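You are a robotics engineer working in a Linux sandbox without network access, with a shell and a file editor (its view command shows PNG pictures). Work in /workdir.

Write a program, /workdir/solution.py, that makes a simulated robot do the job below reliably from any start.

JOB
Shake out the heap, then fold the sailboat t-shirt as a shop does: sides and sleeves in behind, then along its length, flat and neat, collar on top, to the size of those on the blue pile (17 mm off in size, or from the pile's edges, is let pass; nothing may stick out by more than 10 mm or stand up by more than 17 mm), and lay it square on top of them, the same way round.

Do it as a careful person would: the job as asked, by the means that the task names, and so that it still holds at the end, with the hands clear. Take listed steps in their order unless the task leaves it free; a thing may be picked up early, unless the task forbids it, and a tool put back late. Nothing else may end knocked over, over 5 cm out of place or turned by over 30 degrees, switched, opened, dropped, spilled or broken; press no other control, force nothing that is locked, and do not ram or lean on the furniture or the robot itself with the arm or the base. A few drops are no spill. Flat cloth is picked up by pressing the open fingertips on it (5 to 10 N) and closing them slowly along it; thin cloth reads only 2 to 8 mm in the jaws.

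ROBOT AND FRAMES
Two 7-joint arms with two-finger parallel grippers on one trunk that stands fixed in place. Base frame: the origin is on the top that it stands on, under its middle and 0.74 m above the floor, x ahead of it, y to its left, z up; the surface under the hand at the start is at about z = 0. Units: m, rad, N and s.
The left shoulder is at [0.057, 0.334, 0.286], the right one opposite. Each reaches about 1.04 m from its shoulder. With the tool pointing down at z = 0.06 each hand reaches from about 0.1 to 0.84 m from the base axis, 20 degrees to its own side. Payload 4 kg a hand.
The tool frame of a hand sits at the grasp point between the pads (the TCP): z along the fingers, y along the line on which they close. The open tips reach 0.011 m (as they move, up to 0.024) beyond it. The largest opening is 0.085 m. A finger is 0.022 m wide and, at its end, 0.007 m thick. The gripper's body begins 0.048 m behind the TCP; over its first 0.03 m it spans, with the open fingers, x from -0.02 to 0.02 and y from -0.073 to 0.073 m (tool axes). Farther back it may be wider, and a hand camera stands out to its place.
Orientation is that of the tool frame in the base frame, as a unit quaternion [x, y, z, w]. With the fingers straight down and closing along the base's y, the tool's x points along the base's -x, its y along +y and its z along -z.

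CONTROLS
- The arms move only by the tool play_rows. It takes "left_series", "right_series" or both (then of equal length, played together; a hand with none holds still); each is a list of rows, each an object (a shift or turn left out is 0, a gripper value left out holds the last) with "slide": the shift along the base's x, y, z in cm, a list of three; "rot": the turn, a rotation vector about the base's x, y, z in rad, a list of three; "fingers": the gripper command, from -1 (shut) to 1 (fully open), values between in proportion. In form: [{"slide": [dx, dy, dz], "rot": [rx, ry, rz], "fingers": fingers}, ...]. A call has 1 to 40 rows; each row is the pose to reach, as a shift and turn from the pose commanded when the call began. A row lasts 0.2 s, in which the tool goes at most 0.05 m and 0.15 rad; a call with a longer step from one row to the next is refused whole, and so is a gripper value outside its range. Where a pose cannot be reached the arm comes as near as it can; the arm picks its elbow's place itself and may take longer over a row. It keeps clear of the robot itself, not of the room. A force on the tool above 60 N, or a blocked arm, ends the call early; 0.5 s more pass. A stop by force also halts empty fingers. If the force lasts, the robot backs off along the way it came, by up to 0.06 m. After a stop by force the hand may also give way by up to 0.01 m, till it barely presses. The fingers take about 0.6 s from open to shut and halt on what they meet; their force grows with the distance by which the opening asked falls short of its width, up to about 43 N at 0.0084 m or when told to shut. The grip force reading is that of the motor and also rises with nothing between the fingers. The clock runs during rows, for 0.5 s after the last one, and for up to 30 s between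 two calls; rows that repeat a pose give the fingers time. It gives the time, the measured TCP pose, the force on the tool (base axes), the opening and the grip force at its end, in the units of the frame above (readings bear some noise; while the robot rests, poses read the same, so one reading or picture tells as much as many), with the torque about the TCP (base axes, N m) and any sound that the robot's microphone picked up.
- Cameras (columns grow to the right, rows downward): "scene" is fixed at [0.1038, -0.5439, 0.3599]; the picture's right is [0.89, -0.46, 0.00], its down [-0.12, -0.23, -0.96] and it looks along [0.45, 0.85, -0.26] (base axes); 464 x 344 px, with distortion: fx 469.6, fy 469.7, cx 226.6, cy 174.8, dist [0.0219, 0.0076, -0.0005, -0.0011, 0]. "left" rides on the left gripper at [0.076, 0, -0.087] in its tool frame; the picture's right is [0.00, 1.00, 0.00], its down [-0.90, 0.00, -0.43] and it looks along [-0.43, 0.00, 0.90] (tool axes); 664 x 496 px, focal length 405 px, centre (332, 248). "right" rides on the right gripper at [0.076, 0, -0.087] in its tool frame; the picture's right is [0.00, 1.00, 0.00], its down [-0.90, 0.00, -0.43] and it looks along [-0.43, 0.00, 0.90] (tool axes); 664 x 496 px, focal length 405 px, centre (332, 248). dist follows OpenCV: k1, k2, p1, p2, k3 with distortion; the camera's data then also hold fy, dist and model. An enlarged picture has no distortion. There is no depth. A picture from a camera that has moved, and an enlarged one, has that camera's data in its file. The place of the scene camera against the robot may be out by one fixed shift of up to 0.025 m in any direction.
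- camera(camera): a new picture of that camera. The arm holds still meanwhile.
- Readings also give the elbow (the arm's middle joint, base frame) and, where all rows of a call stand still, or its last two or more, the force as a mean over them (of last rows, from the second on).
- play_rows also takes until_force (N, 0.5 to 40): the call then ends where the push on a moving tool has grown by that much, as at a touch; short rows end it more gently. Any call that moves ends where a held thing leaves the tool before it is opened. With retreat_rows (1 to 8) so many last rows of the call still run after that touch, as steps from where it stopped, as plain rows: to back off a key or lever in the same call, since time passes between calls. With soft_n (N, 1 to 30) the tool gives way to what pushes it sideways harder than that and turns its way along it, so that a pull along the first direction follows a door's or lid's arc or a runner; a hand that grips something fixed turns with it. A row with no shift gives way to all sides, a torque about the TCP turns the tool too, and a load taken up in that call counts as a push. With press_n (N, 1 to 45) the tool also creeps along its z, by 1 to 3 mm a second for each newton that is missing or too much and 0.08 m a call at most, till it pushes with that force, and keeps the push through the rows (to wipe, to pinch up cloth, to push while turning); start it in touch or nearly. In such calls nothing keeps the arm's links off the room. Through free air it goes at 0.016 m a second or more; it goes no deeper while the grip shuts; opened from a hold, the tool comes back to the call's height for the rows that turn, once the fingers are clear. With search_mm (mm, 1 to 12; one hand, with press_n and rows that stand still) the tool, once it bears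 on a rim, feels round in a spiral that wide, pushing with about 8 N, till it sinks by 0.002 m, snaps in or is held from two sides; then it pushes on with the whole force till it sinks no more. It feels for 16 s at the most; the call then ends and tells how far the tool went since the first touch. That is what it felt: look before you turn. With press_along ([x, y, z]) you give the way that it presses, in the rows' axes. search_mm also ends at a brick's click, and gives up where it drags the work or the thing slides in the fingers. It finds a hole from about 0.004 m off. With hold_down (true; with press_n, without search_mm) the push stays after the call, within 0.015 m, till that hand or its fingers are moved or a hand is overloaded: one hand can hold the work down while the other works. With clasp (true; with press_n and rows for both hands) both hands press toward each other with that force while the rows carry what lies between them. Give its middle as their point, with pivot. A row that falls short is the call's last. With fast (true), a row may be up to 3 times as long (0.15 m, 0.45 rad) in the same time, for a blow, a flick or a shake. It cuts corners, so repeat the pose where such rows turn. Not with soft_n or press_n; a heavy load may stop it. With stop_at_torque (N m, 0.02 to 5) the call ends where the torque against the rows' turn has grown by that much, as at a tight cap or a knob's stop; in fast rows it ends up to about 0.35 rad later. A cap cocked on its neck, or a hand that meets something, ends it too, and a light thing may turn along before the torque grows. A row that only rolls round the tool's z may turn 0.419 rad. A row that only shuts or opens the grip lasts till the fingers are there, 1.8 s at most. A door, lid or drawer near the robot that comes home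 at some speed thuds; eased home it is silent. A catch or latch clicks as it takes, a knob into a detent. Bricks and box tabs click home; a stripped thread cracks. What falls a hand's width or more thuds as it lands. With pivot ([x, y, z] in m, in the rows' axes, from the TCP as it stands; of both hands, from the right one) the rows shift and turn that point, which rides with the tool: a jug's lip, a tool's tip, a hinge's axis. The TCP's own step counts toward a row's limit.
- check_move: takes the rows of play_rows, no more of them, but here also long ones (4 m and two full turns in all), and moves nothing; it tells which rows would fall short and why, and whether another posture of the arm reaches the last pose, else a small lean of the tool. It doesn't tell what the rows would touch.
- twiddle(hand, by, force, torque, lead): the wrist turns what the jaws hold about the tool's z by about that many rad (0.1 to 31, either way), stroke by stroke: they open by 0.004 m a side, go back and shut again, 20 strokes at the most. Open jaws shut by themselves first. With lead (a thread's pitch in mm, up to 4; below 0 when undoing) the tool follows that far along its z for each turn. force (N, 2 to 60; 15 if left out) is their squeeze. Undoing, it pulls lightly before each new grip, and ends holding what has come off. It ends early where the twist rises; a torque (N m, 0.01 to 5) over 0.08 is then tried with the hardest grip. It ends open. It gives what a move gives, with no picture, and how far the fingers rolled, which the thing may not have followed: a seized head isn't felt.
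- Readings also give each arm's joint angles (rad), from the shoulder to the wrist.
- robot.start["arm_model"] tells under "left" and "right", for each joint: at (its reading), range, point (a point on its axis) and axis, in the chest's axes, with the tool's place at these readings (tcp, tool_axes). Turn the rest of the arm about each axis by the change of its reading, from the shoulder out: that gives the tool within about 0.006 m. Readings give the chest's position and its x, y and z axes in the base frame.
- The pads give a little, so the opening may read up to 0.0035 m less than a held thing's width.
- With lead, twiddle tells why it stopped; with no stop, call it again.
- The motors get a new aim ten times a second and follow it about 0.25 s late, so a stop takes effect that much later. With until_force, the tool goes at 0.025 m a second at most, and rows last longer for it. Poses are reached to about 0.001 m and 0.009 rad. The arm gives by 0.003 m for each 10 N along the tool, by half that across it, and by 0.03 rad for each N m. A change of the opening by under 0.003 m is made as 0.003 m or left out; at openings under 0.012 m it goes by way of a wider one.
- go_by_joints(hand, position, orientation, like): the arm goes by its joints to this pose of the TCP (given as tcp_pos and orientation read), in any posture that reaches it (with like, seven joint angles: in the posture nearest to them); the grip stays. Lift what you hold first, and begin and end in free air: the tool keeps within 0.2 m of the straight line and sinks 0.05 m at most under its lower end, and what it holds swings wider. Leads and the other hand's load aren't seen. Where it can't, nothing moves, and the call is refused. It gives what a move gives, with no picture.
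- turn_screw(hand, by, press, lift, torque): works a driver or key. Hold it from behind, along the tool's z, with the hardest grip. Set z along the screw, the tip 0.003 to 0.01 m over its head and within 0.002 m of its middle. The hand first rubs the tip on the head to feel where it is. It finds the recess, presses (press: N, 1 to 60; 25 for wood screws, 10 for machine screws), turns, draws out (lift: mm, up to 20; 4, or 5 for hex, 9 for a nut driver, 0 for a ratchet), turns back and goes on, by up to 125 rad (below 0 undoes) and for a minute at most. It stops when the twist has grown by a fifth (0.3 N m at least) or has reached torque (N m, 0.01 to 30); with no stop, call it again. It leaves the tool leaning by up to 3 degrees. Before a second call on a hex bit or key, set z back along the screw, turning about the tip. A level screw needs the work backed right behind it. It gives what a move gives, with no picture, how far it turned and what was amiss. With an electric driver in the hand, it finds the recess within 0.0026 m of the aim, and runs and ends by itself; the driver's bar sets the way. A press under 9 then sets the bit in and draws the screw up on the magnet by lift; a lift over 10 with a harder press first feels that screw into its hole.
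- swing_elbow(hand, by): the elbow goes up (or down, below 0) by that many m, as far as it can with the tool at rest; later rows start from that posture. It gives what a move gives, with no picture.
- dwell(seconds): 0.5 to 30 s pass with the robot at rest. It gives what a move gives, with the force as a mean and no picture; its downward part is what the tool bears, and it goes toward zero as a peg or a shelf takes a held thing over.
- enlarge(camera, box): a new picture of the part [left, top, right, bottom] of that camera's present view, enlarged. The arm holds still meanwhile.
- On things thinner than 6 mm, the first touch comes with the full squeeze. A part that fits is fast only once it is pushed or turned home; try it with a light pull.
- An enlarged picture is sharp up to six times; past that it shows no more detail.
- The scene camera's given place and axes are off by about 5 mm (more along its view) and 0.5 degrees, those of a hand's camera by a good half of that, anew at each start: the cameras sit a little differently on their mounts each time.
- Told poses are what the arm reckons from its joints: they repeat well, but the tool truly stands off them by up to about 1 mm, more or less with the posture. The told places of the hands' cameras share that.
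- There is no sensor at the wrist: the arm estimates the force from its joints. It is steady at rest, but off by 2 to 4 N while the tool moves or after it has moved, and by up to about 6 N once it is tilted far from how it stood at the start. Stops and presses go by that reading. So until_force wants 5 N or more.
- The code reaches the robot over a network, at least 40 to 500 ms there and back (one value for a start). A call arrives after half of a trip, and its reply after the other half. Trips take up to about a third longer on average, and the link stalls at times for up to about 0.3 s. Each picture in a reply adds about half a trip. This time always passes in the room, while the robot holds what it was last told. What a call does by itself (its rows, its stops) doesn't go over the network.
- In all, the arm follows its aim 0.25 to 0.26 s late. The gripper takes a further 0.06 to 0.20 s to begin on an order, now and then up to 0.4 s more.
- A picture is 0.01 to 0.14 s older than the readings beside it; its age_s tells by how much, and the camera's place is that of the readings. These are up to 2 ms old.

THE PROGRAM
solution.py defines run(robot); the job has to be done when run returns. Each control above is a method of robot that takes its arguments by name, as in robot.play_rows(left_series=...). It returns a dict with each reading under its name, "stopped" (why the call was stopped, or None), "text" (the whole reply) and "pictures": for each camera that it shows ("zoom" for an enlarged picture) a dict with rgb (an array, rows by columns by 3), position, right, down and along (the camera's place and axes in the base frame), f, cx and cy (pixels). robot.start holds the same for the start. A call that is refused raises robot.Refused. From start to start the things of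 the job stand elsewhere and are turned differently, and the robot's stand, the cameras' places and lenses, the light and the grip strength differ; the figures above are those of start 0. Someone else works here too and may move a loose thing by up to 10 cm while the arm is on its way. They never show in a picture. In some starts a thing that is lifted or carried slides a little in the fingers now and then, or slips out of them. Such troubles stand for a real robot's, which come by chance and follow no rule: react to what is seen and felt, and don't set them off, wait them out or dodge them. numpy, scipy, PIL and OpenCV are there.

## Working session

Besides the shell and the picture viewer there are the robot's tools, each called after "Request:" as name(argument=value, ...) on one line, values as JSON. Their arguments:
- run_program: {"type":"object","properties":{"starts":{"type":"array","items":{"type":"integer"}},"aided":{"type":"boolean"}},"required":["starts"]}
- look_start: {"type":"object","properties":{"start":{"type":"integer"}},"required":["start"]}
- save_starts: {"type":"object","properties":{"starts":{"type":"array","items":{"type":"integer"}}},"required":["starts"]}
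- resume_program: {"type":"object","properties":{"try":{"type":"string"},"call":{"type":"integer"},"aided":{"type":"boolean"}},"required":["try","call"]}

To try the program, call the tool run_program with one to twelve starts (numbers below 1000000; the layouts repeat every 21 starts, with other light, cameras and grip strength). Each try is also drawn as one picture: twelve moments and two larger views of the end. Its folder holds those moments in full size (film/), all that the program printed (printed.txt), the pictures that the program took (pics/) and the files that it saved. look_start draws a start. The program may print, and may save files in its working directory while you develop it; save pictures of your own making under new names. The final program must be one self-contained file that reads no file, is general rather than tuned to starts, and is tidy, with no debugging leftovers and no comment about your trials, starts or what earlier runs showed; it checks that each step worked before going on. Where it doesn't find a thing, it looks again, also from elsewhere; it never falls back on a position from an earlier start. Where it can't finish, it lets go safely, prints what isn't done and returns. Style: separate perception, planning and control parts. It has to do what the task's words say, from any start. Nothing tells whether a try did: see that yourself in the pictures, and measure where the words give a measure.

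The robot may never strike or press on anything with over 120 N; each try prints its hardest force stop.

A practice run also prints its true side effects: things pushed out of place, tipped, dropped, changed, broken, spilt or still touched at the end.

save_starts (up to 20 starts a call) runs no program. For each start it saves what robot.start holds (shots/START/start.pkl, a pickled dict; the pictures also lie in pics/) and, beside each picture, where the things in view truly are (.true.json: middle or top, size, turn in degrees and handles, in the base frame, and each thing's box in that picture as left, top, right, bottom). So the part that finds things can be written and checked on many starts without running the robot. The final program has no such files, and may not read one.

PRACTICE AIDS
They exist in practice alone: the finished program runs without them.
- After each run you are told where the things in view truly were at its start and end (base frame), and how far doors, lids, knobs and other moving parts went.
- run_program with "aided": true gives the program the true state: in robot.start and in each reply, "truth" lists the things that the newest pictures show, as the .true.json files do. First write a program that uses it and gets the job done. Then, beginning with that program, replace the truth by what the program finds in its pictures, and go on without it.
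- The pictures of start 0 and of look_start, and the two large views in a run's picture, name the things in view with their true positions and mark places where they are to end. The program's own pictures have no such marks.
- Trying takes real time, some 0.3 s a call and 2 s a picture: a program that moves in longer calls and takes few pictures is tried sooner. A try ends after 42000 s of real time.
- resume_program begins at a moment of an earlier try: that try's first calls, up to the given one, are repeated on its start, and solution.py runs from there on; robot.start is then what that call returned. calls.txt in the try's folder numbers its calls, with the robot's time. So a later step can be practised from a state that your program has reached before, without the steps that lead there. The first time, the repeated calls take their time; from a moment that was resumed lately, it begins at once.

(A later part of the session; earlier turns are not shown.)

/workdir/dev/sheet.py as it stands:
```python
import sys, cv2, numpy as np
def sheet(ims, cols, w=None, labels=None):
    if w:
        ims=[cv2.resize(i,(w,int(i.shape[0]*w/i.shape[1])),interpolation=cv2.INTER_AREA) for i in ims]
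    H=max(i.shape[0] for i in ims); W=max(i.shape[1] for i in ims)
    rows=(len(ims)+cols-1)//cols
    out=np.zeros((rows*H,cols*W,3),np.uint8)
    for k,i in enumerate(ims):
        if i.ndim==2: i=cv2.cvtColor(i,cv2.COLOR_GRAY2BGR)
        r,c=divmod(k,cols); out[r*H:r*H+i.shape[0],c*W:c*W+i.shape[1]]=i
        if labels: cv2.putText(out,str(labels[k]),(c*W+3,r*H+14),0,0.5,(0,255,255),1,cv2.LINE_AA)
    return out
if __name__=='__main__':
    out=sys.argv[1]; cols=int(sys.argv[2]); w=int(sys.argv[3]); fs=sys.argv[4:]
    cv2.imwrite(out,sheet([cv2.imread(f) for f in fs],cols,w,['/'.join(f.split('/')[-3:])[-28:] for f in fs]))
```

```bash
cd /workdir; cat dev/exp6.py
```

```text
from xp import *
import sol
#        first lay, second, sleeve ray if tucked, side lean, finish, carry lean
V=[dict(a='up',b='hem',ray=50,sl=0.4,p=1,cl=0.3),dict(a='down',b='hem',ray=50,sl=0.4,p=1,cl=0.3),dict(a='up',b='hem',ray=50,sl=0.6,p=1,cl=0.7),
   dict(a='back',b='hem',ray=40,sl=0.4,p=1,cl=0.3),dict(a='back',b='sh',ray=50,sl=0.4,p=1,cl=0.7),dict(a='up',b='hem',ray=60,sl=0.2,p=2,cl=0.3),
   dict(a='down',b='hem',ray=40,sl=0.6,p=2,cl=0.3),dict(a='up',b='hem',ray=50,sl=0.4,p=3,cl=0.3),dict(a='back',b='hem',ray=50,sl=0.6,p=2,cl=0.7),
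   dict(a='down',b='hem',ray=58,sl=0.3,p=1,cl=0.7),dict(a='back',b='sh',ray=50,sl=0.4,p=1,cl=0.3),dict(a='up',b='hem',ray=50,sl=0.4,p=1,cl=0.5)]
STARTS=[12,33,54,75,18,39,60,81,17,38,59,3]
class X(Job):
    def see(s,area,label,height=0.48,z=0.004,stereo=False):
        if not stereo: c=s.look_at(area.corners() if isinstance(area,Box) else area,height,z); state(s.r,label); print('WHOLE',c.whole); return c
        a=s.arms; pts=np.pad(area.corners(),((0,0),(0,1))); goal,hands=s.space.viewpoints(pts,a.pose,height,False); h=hands[0]
        a.travel(goal,FULL_OPENING,0.12); v=a.picture(h,pts).balance(a.wood[h]); state(s.r,label)
        try:
            opts=[{**goal,h:goal[h]+np.r_[0.08*along(goal[h][3]+q),0,0,0,0]} for q in (np.pi/2,-np.pi/2,0,np.pi)]
            g=max(opts,key=lambda g:min(0.012,s.space.pair_room(np.array([[g[k] for k in HANDS]]))[0])); a.follow({h:g[h][None]}); a.picture(h,pts); print('STEREO',label,s.r.n)
        except Failure as e: print('no stereo',e)
        return Cloth(v,s.table,s.space.pile if z<0.03 else None,z)
    def do(s,make,label,area,lowest=0.08,c=None,z=0.004):
        for k in range(2):
            st=make(c); f=s.space.fit(st.paths)[0]; print('PLAN',label,round(f[0],2),round(f[2],3),{h:(p[0],round(np.abs(p[:,4:]).max(),2)) for h,p in f[1].items()})
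            try: return s.perform(st,lowest)
            except Missed as e: print('MISSED',label); c=s.see(area,'missed',z=z)
        raise Failure('missed twice')
def run(robot,mock=None):
    r,k=start(robot,'e6',mock is not None); k=STARTS.index(int(os.getcwd().split('start')[-1])) if mock is None else mock; v=V[k]; print('V',v)
    job=X(r); job.r=r; a=job.arms; sp=job.space
    views=job.survey(); tp=true_pile(r); pile=sp.pile=find_pile(views,0.031) or tp; print('PILE',pile.centre-tp.centre,wrap(pile.angle-tp.angle),pile.width,pile.length)
    site=choose_site(sp); print('SITE',site.centre,site.angle); job.site=site; r.job=job; r.v=v
    t=state(r,'start'); heap=Box(t['centre'][:2],0,0.28,0.28)
    cl=job.look_at(heap.corners(),0.42,pair=True,lowest=0.14); m=footprint(cl); ends=far_ends(m)
    if np.linalg.norm(ends[0]-t['own_corners'][2][:2])>0.1: ends=ends[::-1]
    ang=bearing(ends[1]-ends[0])-np.radians(-56)
    grips=[Grip(spot_near(m,e,0.018),along(ang+np.radians(q))) for e,q in zip(ends,(42,-95))]
    print('HEAP',[(g.place-c[:2]) for g,c in zip(grips,t['own_corners'][2:])],wrap(ang-bearing(np.subtract(t['own_corners'][3],t['own_corners'][2]))+np.arctan2(-0.161,0.125)))
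    up=v['a']!='down'
    cost,st,area=choose_first_lay(sp,grips[::-1] if up else grips,up,site,v['a']=='back'); st.opening=0.055; print('FIRST',cost,area.centre,area.angle); job.area=area
    job.do(lambda c:st,'first',area,0.14); c=job.see(area,'lay1')
    def second(c):
        g=[corner_of(c,-area.up+s*area.right,0.008) for s in(1,-1)]; print('hem',g)
        if v['b']=='hem': st=hem_lay(hem_grips(g,area.up if up else -area.up),site)
        else:
            fr=Box((g[0]+g[1])/2,bearing(left_of(g[0]-g[1])),0,0)
            gr=[Grip(c.inside_edge(fr.at(s*0.105,0.06),fr.up,0.012),rotated(fr.up,-s*0.4)) for s in(1,-1)]
            st=lay_down(gr,0.112,on_shirt(site,0,0.39),site.up,0.41)
        st.opening=0.04; return st
    job.do(second,'second',area,c=c)
    view=on_shirt(site,*mirrored(np.array([[0.19,-0.025],[0.285,0.28],[0.2,0.39],[0.06,0.47]])).T); c=job.see(view,'flat'); body=fit_body(c,site.angle); print('BODY',site.local(body.centre),wrap(body.angle-site.angle),body.width,body.length)
    for n,s in enumerate((-1,1)):
        def side(c):
            out=s*body.right; y=c.inside_edge(on_shirt(body,s*0.13,0.06),-body.up,0.013)
            x=min(abs(body.local(c.inside_edge(y-0.03*out,out,0))[0]),body.width/2)-0.024
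            hem=Grip(body.at(s*x,body.local(y)[1]),out); tip=corner_of(c,out,0.028); flat=abs(body.local(tip)[0])>0.205
            d=out*np.cos(np.radians(v['ray']))+body.up*np.sin(np.radians(v['ray']))
            sl=Grip(tip,out) if flat else Grip(c.inside_edge(on_shirt(body,s*0.11,0.28),d,0.024),d)
            print('SIDE',s,flat,body.local(np.array([hem.place,sl.place]))+[0,body.length/2])
            return fold_side([hem,sl],body,s,0.0915,v['sl'],0.88,0.016+0.006*n)
        job.do(side,'side',view,c=c)
        c=job.see(view,'side') if n==0 else job.see(Box(site.centre,site.angle,0.26,0.48),'strip',0.4,0.008,True)
    strip=fit_box(c.mask,body.angle); print('STRIP',body.local(strip.centre),wrap(strip.angle-body.angle),strip.width,strip.length)
    e=-1 if v['p']==1 else 1; h=-strip.length/2
    def endgrips(c): return [Grip(c.inside_edge(strip.at(s*(strip.width/2-0.025),0),e*strip.up,0.024),rotated(e*strip.up,-e*s*0.37),0.008) for s in(-e,e)]
    O=LEVEL; U=pile.up; top=PILE_TOP
    if v['p']==3:
        g=endgrips(c); ym=np.mean([strip.local(x.place)[1] for x in g])-h; tip=strip.length-ym; hemat=pile.at(0,0.11-0.025); endp=pile.at(0,0.112-tip)
        r1=(ym+0.025-tip-0.01)/2+0.0; r2=ym-r1
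        stn=[(hemat+0.03*U,top+ym+0.04,-U,O),(hemat+0.03*U,top+ym+0.01,-U,O),(hemat-0.5*r1*U,top+ym-0.5*r1,-U,O),(hemat-r1*U,top+r2-0.005,-U,O)]
        stn+=[(hemat-r1*U+q*(endp-hemat+r1*U),top+0.024+(1-q)*(0.9*r2-0.024),-U,0.4*q*U) for q in(0.25,0.5,0.75,1)]
        job.do(lambda c:Step(g,carry_over(g,stn,strip.width/2-0.025,[0.37,-0.37]),0.04,True,0.035),'slay',view)
    else:
        job.do(lambda c:fold_length(endgrips(c),strip,h+(0.211 if e<0 else 0.208)),'length',view,c=c)
        area=Box(strip.at(0,-e*0.11),strip.angle,0.27,0.32); c=job.see(area,'packet',0.34,0.012,True); r.camera(camera='scene')
        pk=fit_box(c.mask,strip.angle+(np.pi if e>0 else 0)); print('PACKET',strip.local(pk.centre),wrap(pk.angle-strip.angle),pk.width,pk.length)
        def carry(c):
            g=[Grip(c.inside_edge(pk.at(s*(pk.width/2-0.025),0),-pk.up,0.010),rotated(-pk.up,s*0.2),0.008,v['cl']) for s in(1,-1)]
            if v['p']==1: return min((flip_onto(g,pk,pile,l) for l in(v['cl'],0.3,0.0)),key=lambda st:max(4.5,sp.fit(st.paths)[0][0]))
            y=np.mean([pk.local(x.place)[1] for x in g]); end=pile.at(0,y)
            stn=[(pile.at(0,0.17),0.085,-U,0.3*-U),(pile.at(0,0.05),0.085,-U,0.3*-U),(end+0.03*U,top+0.025,-U,0.3*-U),(end,top+0.016,-U,0.3*-U)]
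            return Step(g,carry_over(g,stn,pk.width/2-0.025,[0.2,-0.2],0.035),0.05,False,0.03)
        job.do(carry,'carry',area,c=c,z=0.012)
    c=job.see(Box(pile.centre,pile.angle,0.28,0.32),'final',0.36,0.055,True); r.camera(camera='scene')
    if k%2==0:
        for y in(0.035,-0.07):
            f=sp.fit([np.array([pose(pile.at(s*0.055,y),z,pile.angle+np.pi/2) for z in(0.10,0.062)]) for s in(1,-1)])[0][1]
            a.travel({h:p[0] for h,p in f.items()},0.02,0.12); a.follow({h:p[1:] for h,p in f.items()}); a.play({h:np.tile(a.pose[h],(3,1)) for h in f},press_n=10.0); a.follow({h:p[:1] for h,p in f.items()})
        job.see(Box(pile.centre,pile.angle,0.28,0.32),'patted',0.36,0.055,True)
    print('done',time.strftime('%X'))
```

```bash
cd /workdir; for s in 12 33 54 75 18 39 60 81 17 38 59 3; do echo "== $s"; grep -E "^(BODY|SIDE|STRIP|PACKET|MISSED|STEREO|Traceback|done)|Error|Failure|Missed|Blocked" runs/014_start$s/log.txt | cut -c1-90 | tr '\n' ';' | cut -c1-520; echo; done; cat dev/rows.py; cat dev/topv.py; grep -m2 STATE runs/014_start12/log.txt | cut -c1-400
```

```text
== 12
BODY [ 0.003 -0.025] -0.00042790775794365743 0.31169414761394054 0.4433255610513842;SIDE -1 False [[-0.128  0.017];SIDE 1 False [[0.127 0.011];STEREO strip 81;STRIP [-0.001  0.003] 0.008454579016064834 0.18917485832976066 0.4522871407393825;STEREO packet 105;PACKET [0.006 0.112] 0.015443273696784665 0.20221547938989876 0.23594668688710327;STEREO final 129;STEREO patted 158;done 12:49:03;

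== 33
BODY [ 0.013 -0.018] -0.044209488157753274 0.31991291331787464 0.4403971863229652;SIDE -1 False [[-0.136  0.017];SIDE 1 False [[0.132 0.014];STEREO strip 87;STRIP [0.001 0.001] 0.006197270544856082 0.18396353802981402 0.4352790905475109;STEREO packet 108;PACKET [0.007 0.119] 0.040676163773099905 0.19073882642490628 0.21717624756288467;STEREO final 128;done 12:42:59;

== 54
BODY [-0.001 -0.012] 0.0037178026423472232 0.3117293469993807 0.4462670176877048;SIDE -1 False [[-0.127  0.015];SIDE 1 False [[0.13  0.011];STEREO strip 83;STRIP [-0.001 -0.013] -0.01356691913715391 0.19706202653958205 0.45161399427087034;STEREO packet 105;PACKET [-0.001  0.121] -0.07473150890536795 0.20698046171882417 0.23529501769153782;STEREO final 125;STEREO patted 154;done 12:43:08;

== 75
BODY [-0.004 -0.023] -0.0148734258071328 0.32235732600243133 0.4494383522182275;SIDE -1 False [[-0.132  0.014];SIDE 1 False [[0.135 0.016];STEREO strip 90;STRIP [0.001 0.001] 0.0015253682397857737 0.19150854921988375 0.45206084153358267;STEREO packet 111;PACKET [0.005 0.112] 0.0906734631267776 0.20237361493847572 0.2326119775222292;STEREO final 131;done 12:45:04;

== 18
BODY [-0.036  0.052] -0.1354421332330995 0.2629178652355721 0.2950382128838285;SIDE -1 False [[-0.076  0.073];SIDE 1 False [[0.094 0.073];STEREO strip 96;STRIP [ 0.023 -0.008] 0.00981318124819408 0.3443865796623292 0.3221907244674904;MISSED length;MISSED length;Traceback (most recent call last):;    raise Failure('missed twice');sol.Failure: missed twice;

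== 39
BODY [ 0.    -0.022] -0.03180104664590244 0.31674813045383715 0.4415051982214092;SIDE -1 False [[-0.128  0.012];SIDE 1 False [[0.134 0.014];STEREO strip 88;STRIP [-0.019 -0.002] 0.04164875042962812 0.21114292863187534 0.45184031466598606;STEREO packet 103;PACKET [ 0.013 -0.088] 3.102668905597344 0.2132930715497835 0.29236483663960644;STEREO final 123;done 12:37:50;

== 60
BODY [ 0.009 -0.008] -0.03312766881797735 0.3197416538009821 0.44178767584798473;SIDE -1 False [[-0.135  0.012];SIDE 1 False [[0.13  0.008];STEREO strip 82;STRIP [ 0.005 -0.002] -0.018214587872786403 0.18853771636227407 0.4424474578157408;STEREO packet 99;PACKET [-0.001 -0.128] -3.0314873950719132 0.2002422891835201 0.21607854314124006;STEREO final 122;STEREO patted 149;done 12:43:00;

== 81
BODY [ 0.006 -0.016] -0.041304975112847586 0.31966274568170144 0.43857099638159497;SIDE -1 False [[-0.127  0.01 ];SIDE 1 False [[0.136 0.012];STEREO strip 80;STRIP [-0.011 -0.006] 0.02624083484049944 0.20424078440198232 0.4421616617325107;MISSED slay;MISSED slay;Traceback (most recent call last):;    raise Failure('missed twice');sol.Failure: missed twice;

== 17
BODY [-0.015 -0.016] 0.013941407872913203 0.32146246105688775 0.4447997527756502;SIDE -1 False [[-0.127  0.012];SIDE 1 False [[0.137 0.012];STEREO strip 90;STRIP [-0.012 -0.015] 0.03508488320769931 0.21058549421160827 0.4489203302803739;MISSED length;MISSED length;Traceback (most recent call last):;    raise Failure('missed twice');sol.Failure: missed twice;

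== 38
BODY [ 0.003 -0.018] -0.01827946617496501 0.3256035127083778 0.43672078216964433;SIDE -1 False [[-0.139  0.014];SIDE 1 False [[0.138 0.01 ];STEREO strip 90;STRIP [-0.003 -0.003] 0.010559522663301735 0.19583982173190606 0.44296780659016466;STEREO packet 105;PACKET [0.007 0.113] 0.07843539383986897 0.1996796897833833 0.23405189016909758;STEREO final 121;done 12:40:10;

== 59
BODY [-0.021  0.045] -0.10495694992953553 0.24907002211039606 0.3098203603540861;SIDE -1 False [[-0.086  0.073];SIDE 1 False [[0.088 0.073];STEREO strip 87;STRIP [ 0.01  -0.006] -0.05187659117833565 0.3085255178366543 0.34023393252257006;MISSED length;MISSED length;Traceback (most recent call last):;    raise Failure('missed twice');sol.Failure: missed twice;

== 3
BODY [ 0.006 -0.028] -0.027083560919090033 0.3187454840174905 0.43923189866371026;SIDE -1 False [[-0.13   0.012];SIDE 1 False [[0.131 0.017];STEREO strip 77;STRIP [-0.003 -0.008] -0.012803918497101385 0.1968741059589058 0.4387455692814274;STEREO packet 96;PACKET [0.005 0.111] 0.0371602681072849 0.2000475551627175 0.2307008767368416;STEREO final 114;done 12:42:18;

"""rows.py out cx cy half res first last runs... : one row of top-down zooms per run."""
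import sys,glob,cv2,numpy as np
from topv import tv,sheet
out=sys.argv[1]; cx,cy,half,res=map(float,sys.argv[2:6]); a,b=map(int,sys.argv[6:8]); ims=[];labels=[]
for r in sys.argv[8:]:
    fs=sorted(glob.glob(f'../runs/{r}/pics/*zoom.png'))[a:b]
    ims+=[tv(f,cx,cy,half,res) for f in fs]+[np.zeros((8,8,3),'u1')]*(b-a-len(fs)); labels+=[r+' '+f[-12:-9] for f in fs]+['']*(b-a-len(fs))
cv2.imwrite(out,sheet(ims,(b-a)*(2 if b-a<4 else 1),None,labels))
"""topv.py out cols cx cy half res files... : pictures redrawn from above (x up, y left) with a 5 cm grid."""
import sys,cv2,numpy as np
from top import top,loadpic
from sheet import sheet
def tv(f,cx,cy,half,res,z=0.004,grid=0.05):
    p=loadpic(f); im,ok,_=top(p,cx-half,cx+half,cy-half,cy+half,res,z); im=im[:,:,::-1].astype('f4'); im=np.clip(im*125/np.median(im[ok]),0,255).astype('u1').copy()
    for x in np.arange(np.ceil((cx-half)/grid)*grid,cx+half,grid):
        for y in np.arange(np.ceil((cy-half)/grid)*grid,cy+half,grid):
            cv2.circle(im,(int(round((cy+half-y)/res)),int(round((cx+half-x)/res))),1,(0,255,255) if round(x/grid)%2==0 and round(y/grid)%2==0 else (255,255,255),-1)
    return im
if __name__=='__main__':
    out,cols=sys.argv[1],int(sys.argv[2]); cx,cy,half,res=map(float,sys.argv[3:7]); fs=sys.argv[7:]
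    cv2.imwrite(out,sheet([tv(f,cx,cy,half,res) for f in fs],cols,None,[f.replace('/pics','').split('runs/')[-1] for f in fs]))
STATE start {'centre': [0.646, -0.05, 0.032], 'corners': [[0.604, 0.07, 0.008], [0.549, -0.001, 0.002], [0.711, -0.153, 0.003], [0.744, -0.106, 0.004]], 'top_z': 0.111, 'own_corners': [[0.725, -0.05, 0.001], [0.652, -0.054, 0.001], [0.601, 0.051, 0.001], [0.696, -0.13, 0.001]], 'lies_open': 0.21, 'neck': [0.563, -0.023, 0.005]}
STATE lay1 {'centre': [0.489, -0.174, 0.008], 'corners': [[0.639, 0.016, 0.002], [0.329, 0.001, 0.011], [0.265, -0.266, 0.02], [0.674, -0.265, 0.018]], 'top_z': 0.036, 'own_corners': [[0.639, 0.016, 0.002], [0.329, 0.001, 0.011], [0.266, -0.244, 0.009], [0.654, -0.254, 0.008]], 'lies_open': 0.64, 'neck': [0.482, -0.144, 0.002]}
```

```bash
cd /workdir; cat src/a_base.py src/b_perception.py
```

```text
import itertools
import re

import cv2
import numpy as np
from scipy import ndimage, optimize
from scipy.spatial.transform import Rotation

HANDS = ("left", "right")
OTHER = {"left": "right", "right": "left"}
UP = np.array([0.0, 0.0, 1.0])


class Failure(Exception):
    """A step did not work; the text says what."""


class Blocked(Failure):
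    """The arms cannot make a move."""


class Missed(Failure):
    """A pinch caught nothing, so the cloth lies much as before."""


def unit(v):
    v = np.asarray(v, float)
    return v / max(np.linalg.norm(v), 1e-9)


def along(angle):
    return np.array([np.cos(angle), np.sin(angle)])


def bearing(v):
    return float(np.arctan2(v[1], v[0]))


def left_of(v):
    return np.array([-v[1], v[0]])


def rotated(v, angle):
    return np.cos(angle) * v + np.sin(angle) * left_of(v)


def wrap(angle):
    return (angle + np.pi) % (2 * np.pi) - np.pi


# ----------------------------------------------------------------------------
# The robot's geometry
#
# A hand's pose is [x, y, z, heading, lean x, lean y]: the place of the shut
# fingertips, the direction in which the hand camera stands out, and the tilt
# (rad) that moves the wrist that way from straight above the tips.
# ----------------------------------------------------------------------------

SHOULDER = {"left": np.array([0.06, 0.33, 0.286]), "right": np.array([0.06, -0.33, 0.286])}
UPPER_ARM, FOREARM, WRIST_TO_TCP, TCP_TO_TIP = 0.4208, 0.3143, 0.3095, 0.024
FULL_OPENING = 0.085
CAMERA_PLACE = np.array([0.076, 0.0, -0.087])
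CAMERA_AXES = np.array([[0.0, 1.0, 0.0], [-0.903, 0.0, -0.43], [-0.43, 0.0, 0.903]])
# Balls that cover a hand: x, y, z in the tool frame, and radius.
HAND_BALLS = np.array([
    [0, 0, 0.005, 0.022], [0, 0.035, -0.05, 0.028], [0, -0.035, -0.05, 0.028],
    [0, 0, -0.10, 0.045], [0.078, 0, -0.095, 0.035], [0, 0, -0.16, 0.05],
    [0, 0, -0.235, 0.048], [0, 0, -WRIST_TO_TCP, 0.055]])


def pose(xy, z, heading, lean=(0.0, 0.0)):
    return np.array([xy[0], xy[1], z, heading, lean[0], lean[1]], float)


def tool_frames(poses):
    """TCP positions and orientation matrices of an array of poses."""
    poses = np.atleast_2d(poses)
    c, s, zero = np.cos(poses[:, 3]), np.sin(poses[:, 3]), np.zeros(len(poses))
    upright = np.stack([c, s, zero, s, -c, zero, zero, zero, zero - 1], 1).reshape(-1, 3, 3)
    axes = Rotation.from_rotvec(np.stack([-poses[:, 5], poses[:, 4], zero], 1)).as_matrix() @ upright
    return poses[:, :3] - TCP_TO_TIP * axes[:, :, 2], axes


def pose_of(tcp, axes, near_heading):
    """The pose of a tool frame, with the heading unwound to lie near the one given."""
    back = -axes[:, 2]
    lean = unit(back[:2]) * np.arccos(np.clip(back[2], -1, 1))
    x_axis = Rotation.from_rotvec([lean[1], -lean[0], 0]).apply(axes[:, 0])
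    heading = near_heading + wrap(bearing(x_axis) - near_heading)
    return np.r_[tcp + TCP_TO_TIP * axes[:, 2], heading, lean]


class Postures:
    """An arm's elbow-up postures at an array of poses."""

    def __init__(self, hand, poses):
        poses = np.atleast_2d(poses)
        self.hand, shoulder = hand, SHOULDER[hand]
        self.tcp, self.axes = tool_frames(poses)
        self.wrist = self.tcp - WRIST_TO_TCP * self.axes[:, :, 2]
        reach = self.wrist - shoulder
        span = np.linalg.norm(reach, axis=1)
        self.azimuth = np.arctan2(reach[:, 1], reach[:, 0])
        out = np.stack([np.cos(self.azimuth), np.sin(self.azimuth), 0 * span], 1)
        spread = np.arccos(np.clip((UPPER_ARM ** 2 + span ** 2 - FOREARM ** 2) / (2 * UPPER_ARM * span), -1, 1))
        self.pitch = np.arccos(reach[:, 2] / span) - spread
        self.bend = np.arccos(np.clip((span ** 2 - UPPER_ARM ** 2 - FOREARM ** 2) / (2 * UPPER_ARM * FOREARM), -1, 1))
        self.elbow = shoulder + UPPER_ARM * (np.sin(self.pitch)[:, None] * out + np.cos(self.pitch)[:, None] * UP)
        slope = (self.pitch + self.bend)[:, None]
        across = np.cross(UP, out)
        forearm = np.stack([np.cos(slope) * out - np.sin(slope) * UP, across,
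                            np.sin(slope) * out + np.cos(slope) * UP], 1)
        local = forearm @ self.axes
        self.twist = np.arctan2(local[:, 1, 2], local[:, 0, 2])
        self.flex = np.arccos(np.clip(local[:, 2, 2], -1, 1))
        plain_roll = poses[:, 3] - self.azimuth
        self.roll = plain_roll + wrap(np.arctan2(local[:, 2, 1], local[:, 2, 0]) - plain_roll)
        # Room left to the nearest limit, in metres; a radian counts as 0.2 m.
        self.slack = np.min([span - 0.25, 0.724 - span, 0.2 * (2.0 - self.flex), 0.2 * (self.flex - 0.2),
                             0.2 * (2.85 - np.abs(self.roll)), 0.2 * (2.4 - np.abs(self.azimuth)),
                             0.2 * (2.0 - np.abs(self.twist)), 0.2 * self.pitch], axis=0)

    def joints(self):
        """Joint angles of the first posture."""
        side = -1 if self.hand == "left" else 1
        return [float(a[0]) for a in (side * self.azimuth, self.pitch, 0 * self.pitch, self.bend,
                                      -side * self.twist, self.flex, side * self.roll)]

    def balls(self):
        """Centres (pose, ball, xyz) and radii of balls that cover the hand, then the arm."""
        hand = self.tcp[:, None] + np.einsum("nij,kj->nki", self.axes, HAND_BALLS[:, :3])
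        shoulder = SHOULDER[self.hand]
        arm = [self.wrist + t * (self.elbow - self.wrist) for t in (0.25, 0.5, 0.75, 1.0)]
        arm += [shoulder + t * (self.elbow - shoulder) for t in (0.75, 0.5, 0.25)]
        return np.concatenate([hand, np.stack(arm, 1)], 1), np.r_[HAND_BALLS[:, 3], [0.055] * len(arm)]


# ----------------------------------------------------------------------------
# Perception
#
# Pictures are redrawn as maps seen from straight above, and colours are read
# as log ratios against the table's wood, which takes out light and colour cast.
# ----------------------------------------------------------------------------

CELL = 0.002
MAP_ORIGIN = np.array([-0.06, -0.76])
MAP_SIZE = (540, 760)
BLUE_GREY, BLUE_CLOTH, BLUE_DEEP = 0.27, 0.68, 0.97


def to_cell(xy):
    return (np.asarray(xy)[..., :2] - MAP_ORIGIN) / CELL


def to_world(cell):
    return np.asarray(cell) * CELL + MAP_ORIGIN


def disc(radius):
    n = 2 * int(round(radius / CELL)) + 1
    return cv2.getStructuringElement(cv2.MORPH_ELLIPSE, (n, n))


def opened(mask, radius):
    return cv2.morphologyEx(mask.astype(np.uint8), cv2.MORPH_OPEN, disc(radius)) > 0


def closed(mask, radius):
    return cv2.morphologyEx(mask.astype(np.uint8), cv2.MORPH_CLOSE, disc(radius)) > 0


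def grown(mask, radius):
    return cv2.dilate(mask.astype(np.uint8), disc(radius)) > 0


def largest_part(mask):
    count, labels, stats, _ = cv2.connectedComponentsWithStats(mask.astype(np.uint8), connectivity=4)
    if count < 2:
        return np.zeros(mask.shape, bool)
    return labels == 1 + np.argmax(stats[1:, cv2.CC_STAT_AREA])


def polygon_mask(points):
    mask = np.zeros(MAP_SIZE[::-1], np.uint8)
    cv2.fillPoly(mask, [np.round(to_cell(points) * 16).astype(np.int32)], 1, shift=4)
    return mask > 0


def area_of(mask):
    return mask.sum() * CELL ** 2


def points_of(mask):
    return to_world(np.argwhere(mask)[:, ::-1])


def outline_of(mask):
    """The outer border of a mask, counterclockwise."""
    contours, _ = cv2.findContours(mask.astype(np.uint8), cv2.RETR_EXTERNAL, cv2.CHAIN_APPROX_NONE)
    contour = max(contours, key=cv2.contourArea)
    return to_world(contour[::1 if cv2.contourArea(contour, True) > 0 else -1, 0])


def read_map(values, xy):
    """A map's values at points, interpolated."""
    cell = to_cell(xy)
    return ndimage.map_coordinates(values.astype(np.float32, copy=False), [cell[..., 1], cell[..., 0]], order=1)


def clear_of_fingers(x, y):
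    """Whether a hand camera's ray (right and down, per unit depth) passes the open fingers."""
    return (y < 0.16) | ((np.abs(x) < 0.28) & (y < 0.55))


class View:
    """A hand camera's picture: blueness, greenness and brightness against the table."""

    def __init__(self, picture):
        self.f, self.centre = picture["f"], np.array([picture["cx"], picture["cy"]])
        self.place = np.array(picture["position"], float)
        self.axes = np.array([picture["right"], picture["down"], picture["along"]], float)
        self.lens = np.array([[self.f, 0, self.centre[0]], [0, picture.get("fy", self.f), self.centre[1]], [0, 0, 1]])
        rgb = np.asarray(picture["rgb"], np.float32)
        if picture.get("dist") is not None:
            rgb = cv2.undistort(rgb, self.lens, np.array(picture["dist"], float))
        red, green, blue = cv2.split(np.log(cv2.GaussianBlur(rgb, (0, 0), 0.8) + 1))
        rows, columns = np.indices(red.shape)
        free = clear_of_fingers((columns - self.centre[0]) / self.f, (rows - self.centre[1]) / self.f)
        self.layers = np.dstack([blue - red, green - 0.6 * red - 0.4 * blue, green, free]).astype(np.float32)

    def wood_colour(self):
        """The colour of the table between the arms, or None if too little of it shows."""
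        blue, green, bright, seen = self.from_above()
        near = seen & polygon_mask(np.array([[0.07, -0.25], [0.33, -0.25], [0.33, 0.25], [0.07, 0.25]]))
        if area_of(near) < 0.02:
            return None
        near &= blue < np.percentile(blue[near], 10) + 0.15
        return np.array([np.median(layer[near]) for layer in (blue, green, bright)], np.float32)

    def balance(self, wood):
        self.layers[:, :, :3] -= wood
        return self

    def pixels(self, xyz):
        p = (np.asarray(xyz) - self.place) @ self.axes.T @ self.lens.T
        return p[..., :2] / p[..., 2:]

    def from_above(self, height=0.0):
        """Maps of blueness, greenness, brightness and what is in view, for a level plane."""
        plane = np.column_stack([[CELL, 0, 0], [0, CELL, 0], np.r_[MAP_ORIGIN, height] - self.place])
        layers = self.layers
        step = self.f * CELL / (self.place[2] - height)
        if step > 1.8:
            layers = cv2.GaussianBlur(layers, (0, 0), 0.35 * step)
        maps = cv2.warpPerspective(layers, self.lens @ self.axes @ plane, MAP_SIZE,
                                   flags=cv2.INTER_LINEAR | cv2.WARP_INVERSE_MAP)
        blue, green, bright, seen = cv2.split(maps)
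        return blue, green, bright, seen > 0.99

    def cast(self, xy, height, onto=0.0):
        """Where points at a height appear in the map of another plane."""
        return self.place[:2] + (xy - self.place[:2]) * (self.place[2] - onto) / (self.place[2] - height)


class Table:
    """The table top: its edges, which of them have a wall behind, and what else lies on it."""

    def __init__(self, views):
        votes = {kind: np.zeros(MAP_SIZE[::-1], np.int16) for kind in ("wood", "cloth", "grey", "other")}
        for view in views:
            blue, green, _, seen = view.from_above()
            wood = (blue < BLUE_GREY) & (cv2.GaussianBlur(green, (0, 0), 2) > -0.028)
            grey = (blue >= BLUE_GREY) & (blue < BLUE_CLOTH)
            cloth = blue >= BLUE_CLOTH
            for kind, mask in (("wood", wood), ("cloth", cloth), ("grey", grey), ("other", ~(wood | grey | cloth))):
                votes[kind] += mask & seen
        wood = opened(votes["wood"] > votes["other"], 0.012)
        top = largest_part(wood | grown(opened(votes["cloth"] > 0, 0.012), 0.01)) & wood
        if area_of(top) < 0.1:
            raise Failure("the table was not found")
        hull = cv2.convexHull(to_cell(outline_of(closed(top, 0.03) | top)).astype(np.float32))
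        hull = cv2.convexHull(np.vstack([hull[:, 0], to_cell(points_of(top)[::50])]).astype(np.float32))
        self.corners = to_world(cv2.approxPolyDP(hull, 0.006 / CELL, True)[:, 0].astype(float))
        self.mask = polygon_mask(self.corners)
        self.clutter = opened(self.mask & (votes["other"] > votes["wood"] + votes["cloth"]), 0.02)
        edges, walls = [], []
        for a, b in zip(self.corners, np.roll(self.corners, -1, 0)):
            outward = -left_of(unit(b - a))
            edges.append(np.r_[outward, outward @ a])
            beyond = np.linspace(a, b, 40) + 0.04 * outward
            grey, other = (read_map(votes[kind], beyond).sum() for kind in ("grey", "other"))
            if np.linalg.norm(b - a) > 0.3 and outward[0] > -0.5 and grey > 2 * other + 15:
                walls.append(edges[-1])
        self.edges, self.walls = np.array(edges), np.array(walls).reshape(-1, 3)

    def inside(self, xy):
        """Distance of points from the nearest edge, negative off the table."""
        return np.min(self.edges[:, 2] - xy[..., :2] @ self.edges[:, :2].T, axis=-1)

    def from_walls(self, xy):
        return np.min(self.walls[:, 2] - xy[..., :2] @ self.walls[:, :2].T, axis=-1, initial=1.0)


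class Box:
    """A rectangle in the plane with a collar end: x runs across it and y towards the collar."""

    def __init__(self, centre, angle, width, length, height=0.0):
        self.centre, self.angle = np.asarray(centre, float), angle
        self.width, self.length, self.height = width, length, height
        self.up = along(angle)
        self.right = -left_of(self.up)

    def at(self, x, y):
        return self.centre + np.multiply.outer(x, self.right) + np.multiply.outer(y, self.up)

    def local(self, xy):
        d = np.asarray(xy)[..., :2] - self.centre
        return np.stack([d @ self.right, d @ self.up], -1)

    def corners(self, margin=0.0):
        x, y = self.width / 2 + margin, self.length / 2 + margin
        return self.at(np.array([x, -x, -x, x]), np.array([y, y, -y, -y]))

    def distance(self, xy):
        """Distance of points from the rectangle, negative within it."""
        d = np.abs(self.local(xy)) - [self.width / 2, self.length / 2]
        return np.linalg.norm(np.maximum(d, 0), axis=-1) + np.minimum(d.max(-1), 0)


def fit_box(mask, near_angle):
    """The rectangle round a folded shirt, with its axis midway between the two long sides."""
    border, angle = outline_of(mask), near_angle
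    for _ in range(3):
        box = Box(border.mean(0), angle, 0, 0)
        x, y = box.local(border).T
        middle = np.abs(y - (y.max() + y.min()) / 2) < 0.33 * np.ptp(y)
        slopes = [np.polyfit(y[middle & side], x[middle & side], 1)[0] for side in (x < 0, x > 0)]
        angle -= np.arctan(np.mean(slopes))
    box = Box(box.centre, angle, 0, 0)
    local = box.local(border)
    low, high = local.min(0) - CELL / 2, local.max(0) + CELL / 2
    return Box(box.at(*(low + high) / 2), angle, *(high - low))


def pile_top(view, height):
    """The pale shirt on top of the pile, and whether all of it is in view."""
    blue, _, bright, seen = view.from_above(height)
    pale = seen & (blue > BLUE_CLOTH) & (blue < BLUE_DEEP)
    core = largest_part(opened(pale, 0.012))
    if area_of(core) < 0.008:
        return core, False, seen
    edge = seen & (blue > 0.45) & (blue < BLUE_DEEP) & (bright > np.median(bright[core]) - 0.4)
    top = ndimage.binary_fill_holes(largest_part(opened(edge & grown(core, 0.012), 0.004)))
    return top, bool(seen[grown(top, 0.006)].all()), seen


def pile_height(views):
    """The height at which the pile's top lies at one place in all views, or None."""
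    tops = [(view, outline_of(top)) for view in views for top, whole, _ in [pile_top(view, 0.0)] if whole]
    if len(tops) < 2 or np.ptp([view.place[:2] for view, _ in tops], axis=0).max() < 0.15:
        return None
    heights = np.arange(0.0, 0.15, 0.001)
    middles = [(view, (border.min(0) + border.max(0)) / 2) for view, border in tops]
    scatter = [np.var([view.cast(middle, 0.0, h) for view, middle in middles], axis=0).sum() for h in heights]
    return float(heights[np.argmin(scatter)])


def find_pile(views, height):
    """The top shirt of the pile as a Box, from the view most nearly above it; None if none shows it whole."""
    found = []
    for view in views:
        top, whole, _ = pile_top(view, height)
        if whole and area_of(top) > 0.015:
            found.append((np.linalg.norm(points_of(top).mean(0) - view.place[:2]), top))
    if not found:
        return None
    top = min(found, key=lambda item: item[0])[1]
    _, sides, degrees = cv2.minAreaRect(to_cell(outline_of(top)).astype(np.float32))
    box = fit_box(top, np.radians(degrees + (90 if sides[0] < sides[1] else 0)))
    y = box.local(points_of(top))[:, 1]
    collar_ahead = np.sum(y > box.length / 2 - 0.02) < np.sum(y < 0.02 - box.length / 2)
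    return Box(box.centre, wrap(box.angle + (0 if collar_ahead else np.pi)), box.width, box.length, height)


class Cloth:
    """The shirt as one view shows it: its silhouette on a level plane, and its print."""

    def __init__(self, view, table, pile, height=0.004):
        self.view = view
        self.blue, green, self.bright, seen = view.from_above(height)
        behind_pile = np.zeros_like(seen)
        if pile is not None:
            rim = pile.corners(0.022)
            shadow = np.vstack([view.cast(rim, z, height) for z in (0.0, pile.height)])
            behind_pile = polygon_mask(cv2.convexHull(shadow.astype(np.float32))[:, 0])
        self.seen = seen.copy()
        seen &= grown(table.mask, 0.05)
        core = opened(seen & (self.blue > BLUE_DEEP) & ~behind_pile, 0.008)
        level = np.median(self.bright[core]) if core.any() else 0.0
        over_pile = opened(seen & (self.blue > BLUE_DEEP) & (self.bright > level - 0.45), 0.006)
        plain = seen & (self.blue > 0.6) & ~behind_pile | over_pile & behind_pile
        vivid = seen & ((green < -0.15) | ((self.blue < -0.4) & (green > 0.08)))
        body = largest_part(opened(plain | vivid & grown(core, 0.04), 0.003) & (grown(core, 0.04) | behind_pile))
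        self.mask = ndimage.binary_fill_holes(body)
        self.print = opened(self.mask & (self.blue < BLUE_CLOTH), 0.003)
        self.area = area_of(self.mask)
        self.found = self.area > 0.008
        if self.found:
            self.whole = bool(self.seen[grown(self.mask, 0.006)].all())
            self.outline = outline_of(self.mask)
            self.centre = points_of(self.mask).mean(0)

    def edge(self, start, direction, farthest=0.4):
        """How far the cloth reaches from a point on it in a direction."""
        steps = np.arange(0, farthest, 0.001)
        off = np.flatnonzero(read_map(self.mask, start + steps[:, None] * direction) < 0.5)
        return steps[off[0]] if len(off) else farthest

    def inside_edge(self, start, direction, inset):
        """The point that lies inset from the cloth's edge, on the way from start in a direction."""
        return start + (self.edge(start, direction) - inset) * direction


def footprint(cloths):
    """What lies on the table in all views, without the parts that only stand in the way of one."""
    mask = np.ones(MAP_SIZE[::-1], bool)
    for cloth in cloths:
        mask &= cloth.mask | ~cloth.seen
    return largest_part(opened(mask & np.any([cloth.mask for cloth in cloths], axis=0), 0.004))


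def far_ends(mask):
    """The two points of a shape that lie farthest apart."""
    border = outline_of(mask)
    distances = np.linalg.norm(border[:, None] - border, axis=-1)
    return border[list(np.unravel_index(np.argmax(distances), distances.shape))]


def spot_near(mask, point, inset):
    """The middle of the cloth around a point of its border, moved to lie inset from that point."""
    cloth = points_of(mask)
    middle = cloth[np.linalg.norm(cloth - point, axis=1) < 0.05].mean(0)
    return point + inset * unit(middle - point)


def corner_of(cloth, direction, inset):
    """The point of the cloth that lies farthest in a direction, moved inwards by inset."""
    reach = cloth.outline @ unit(direction)
    return cloth.outline[reach > reach.max() - 0.002].mean(0) - inset * unit(direction)


def fit_body(cloth, near_angle):
    """The body of a shirt that lies flat, as a Box from side to side and from the hem to the collar's tips."""
    angle = near_angle
    for _ in range(4):
        frame = Box(cloth.centre, angle, 0, 0)
        x, y = frame.local(cloth.outline).T
        hem = np.median(y[(np.abs(x) < 0.07) & (y < 0)])
        lower = (y > hem + 0.04) & (y < hem + 0.19)
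        (left_slope, left), (right_slope, right) = (np.polyfit(y[lower & side], x[lower & side], 1)
                                                    for side in (x < 0, x > 0))
        angle -= np.arctan((left_slope + right_slope) / 2)
    top = y[np.abs(x - (left + right) / 2) < 0.08].max()
    width = right - left + (right_slope - left_slope) * (hem + 0.115)
    return Box(frame.at((left + right) / 2, (hem + top) / 2), frame.angle, width + CELL, top - hem + CELL)
```

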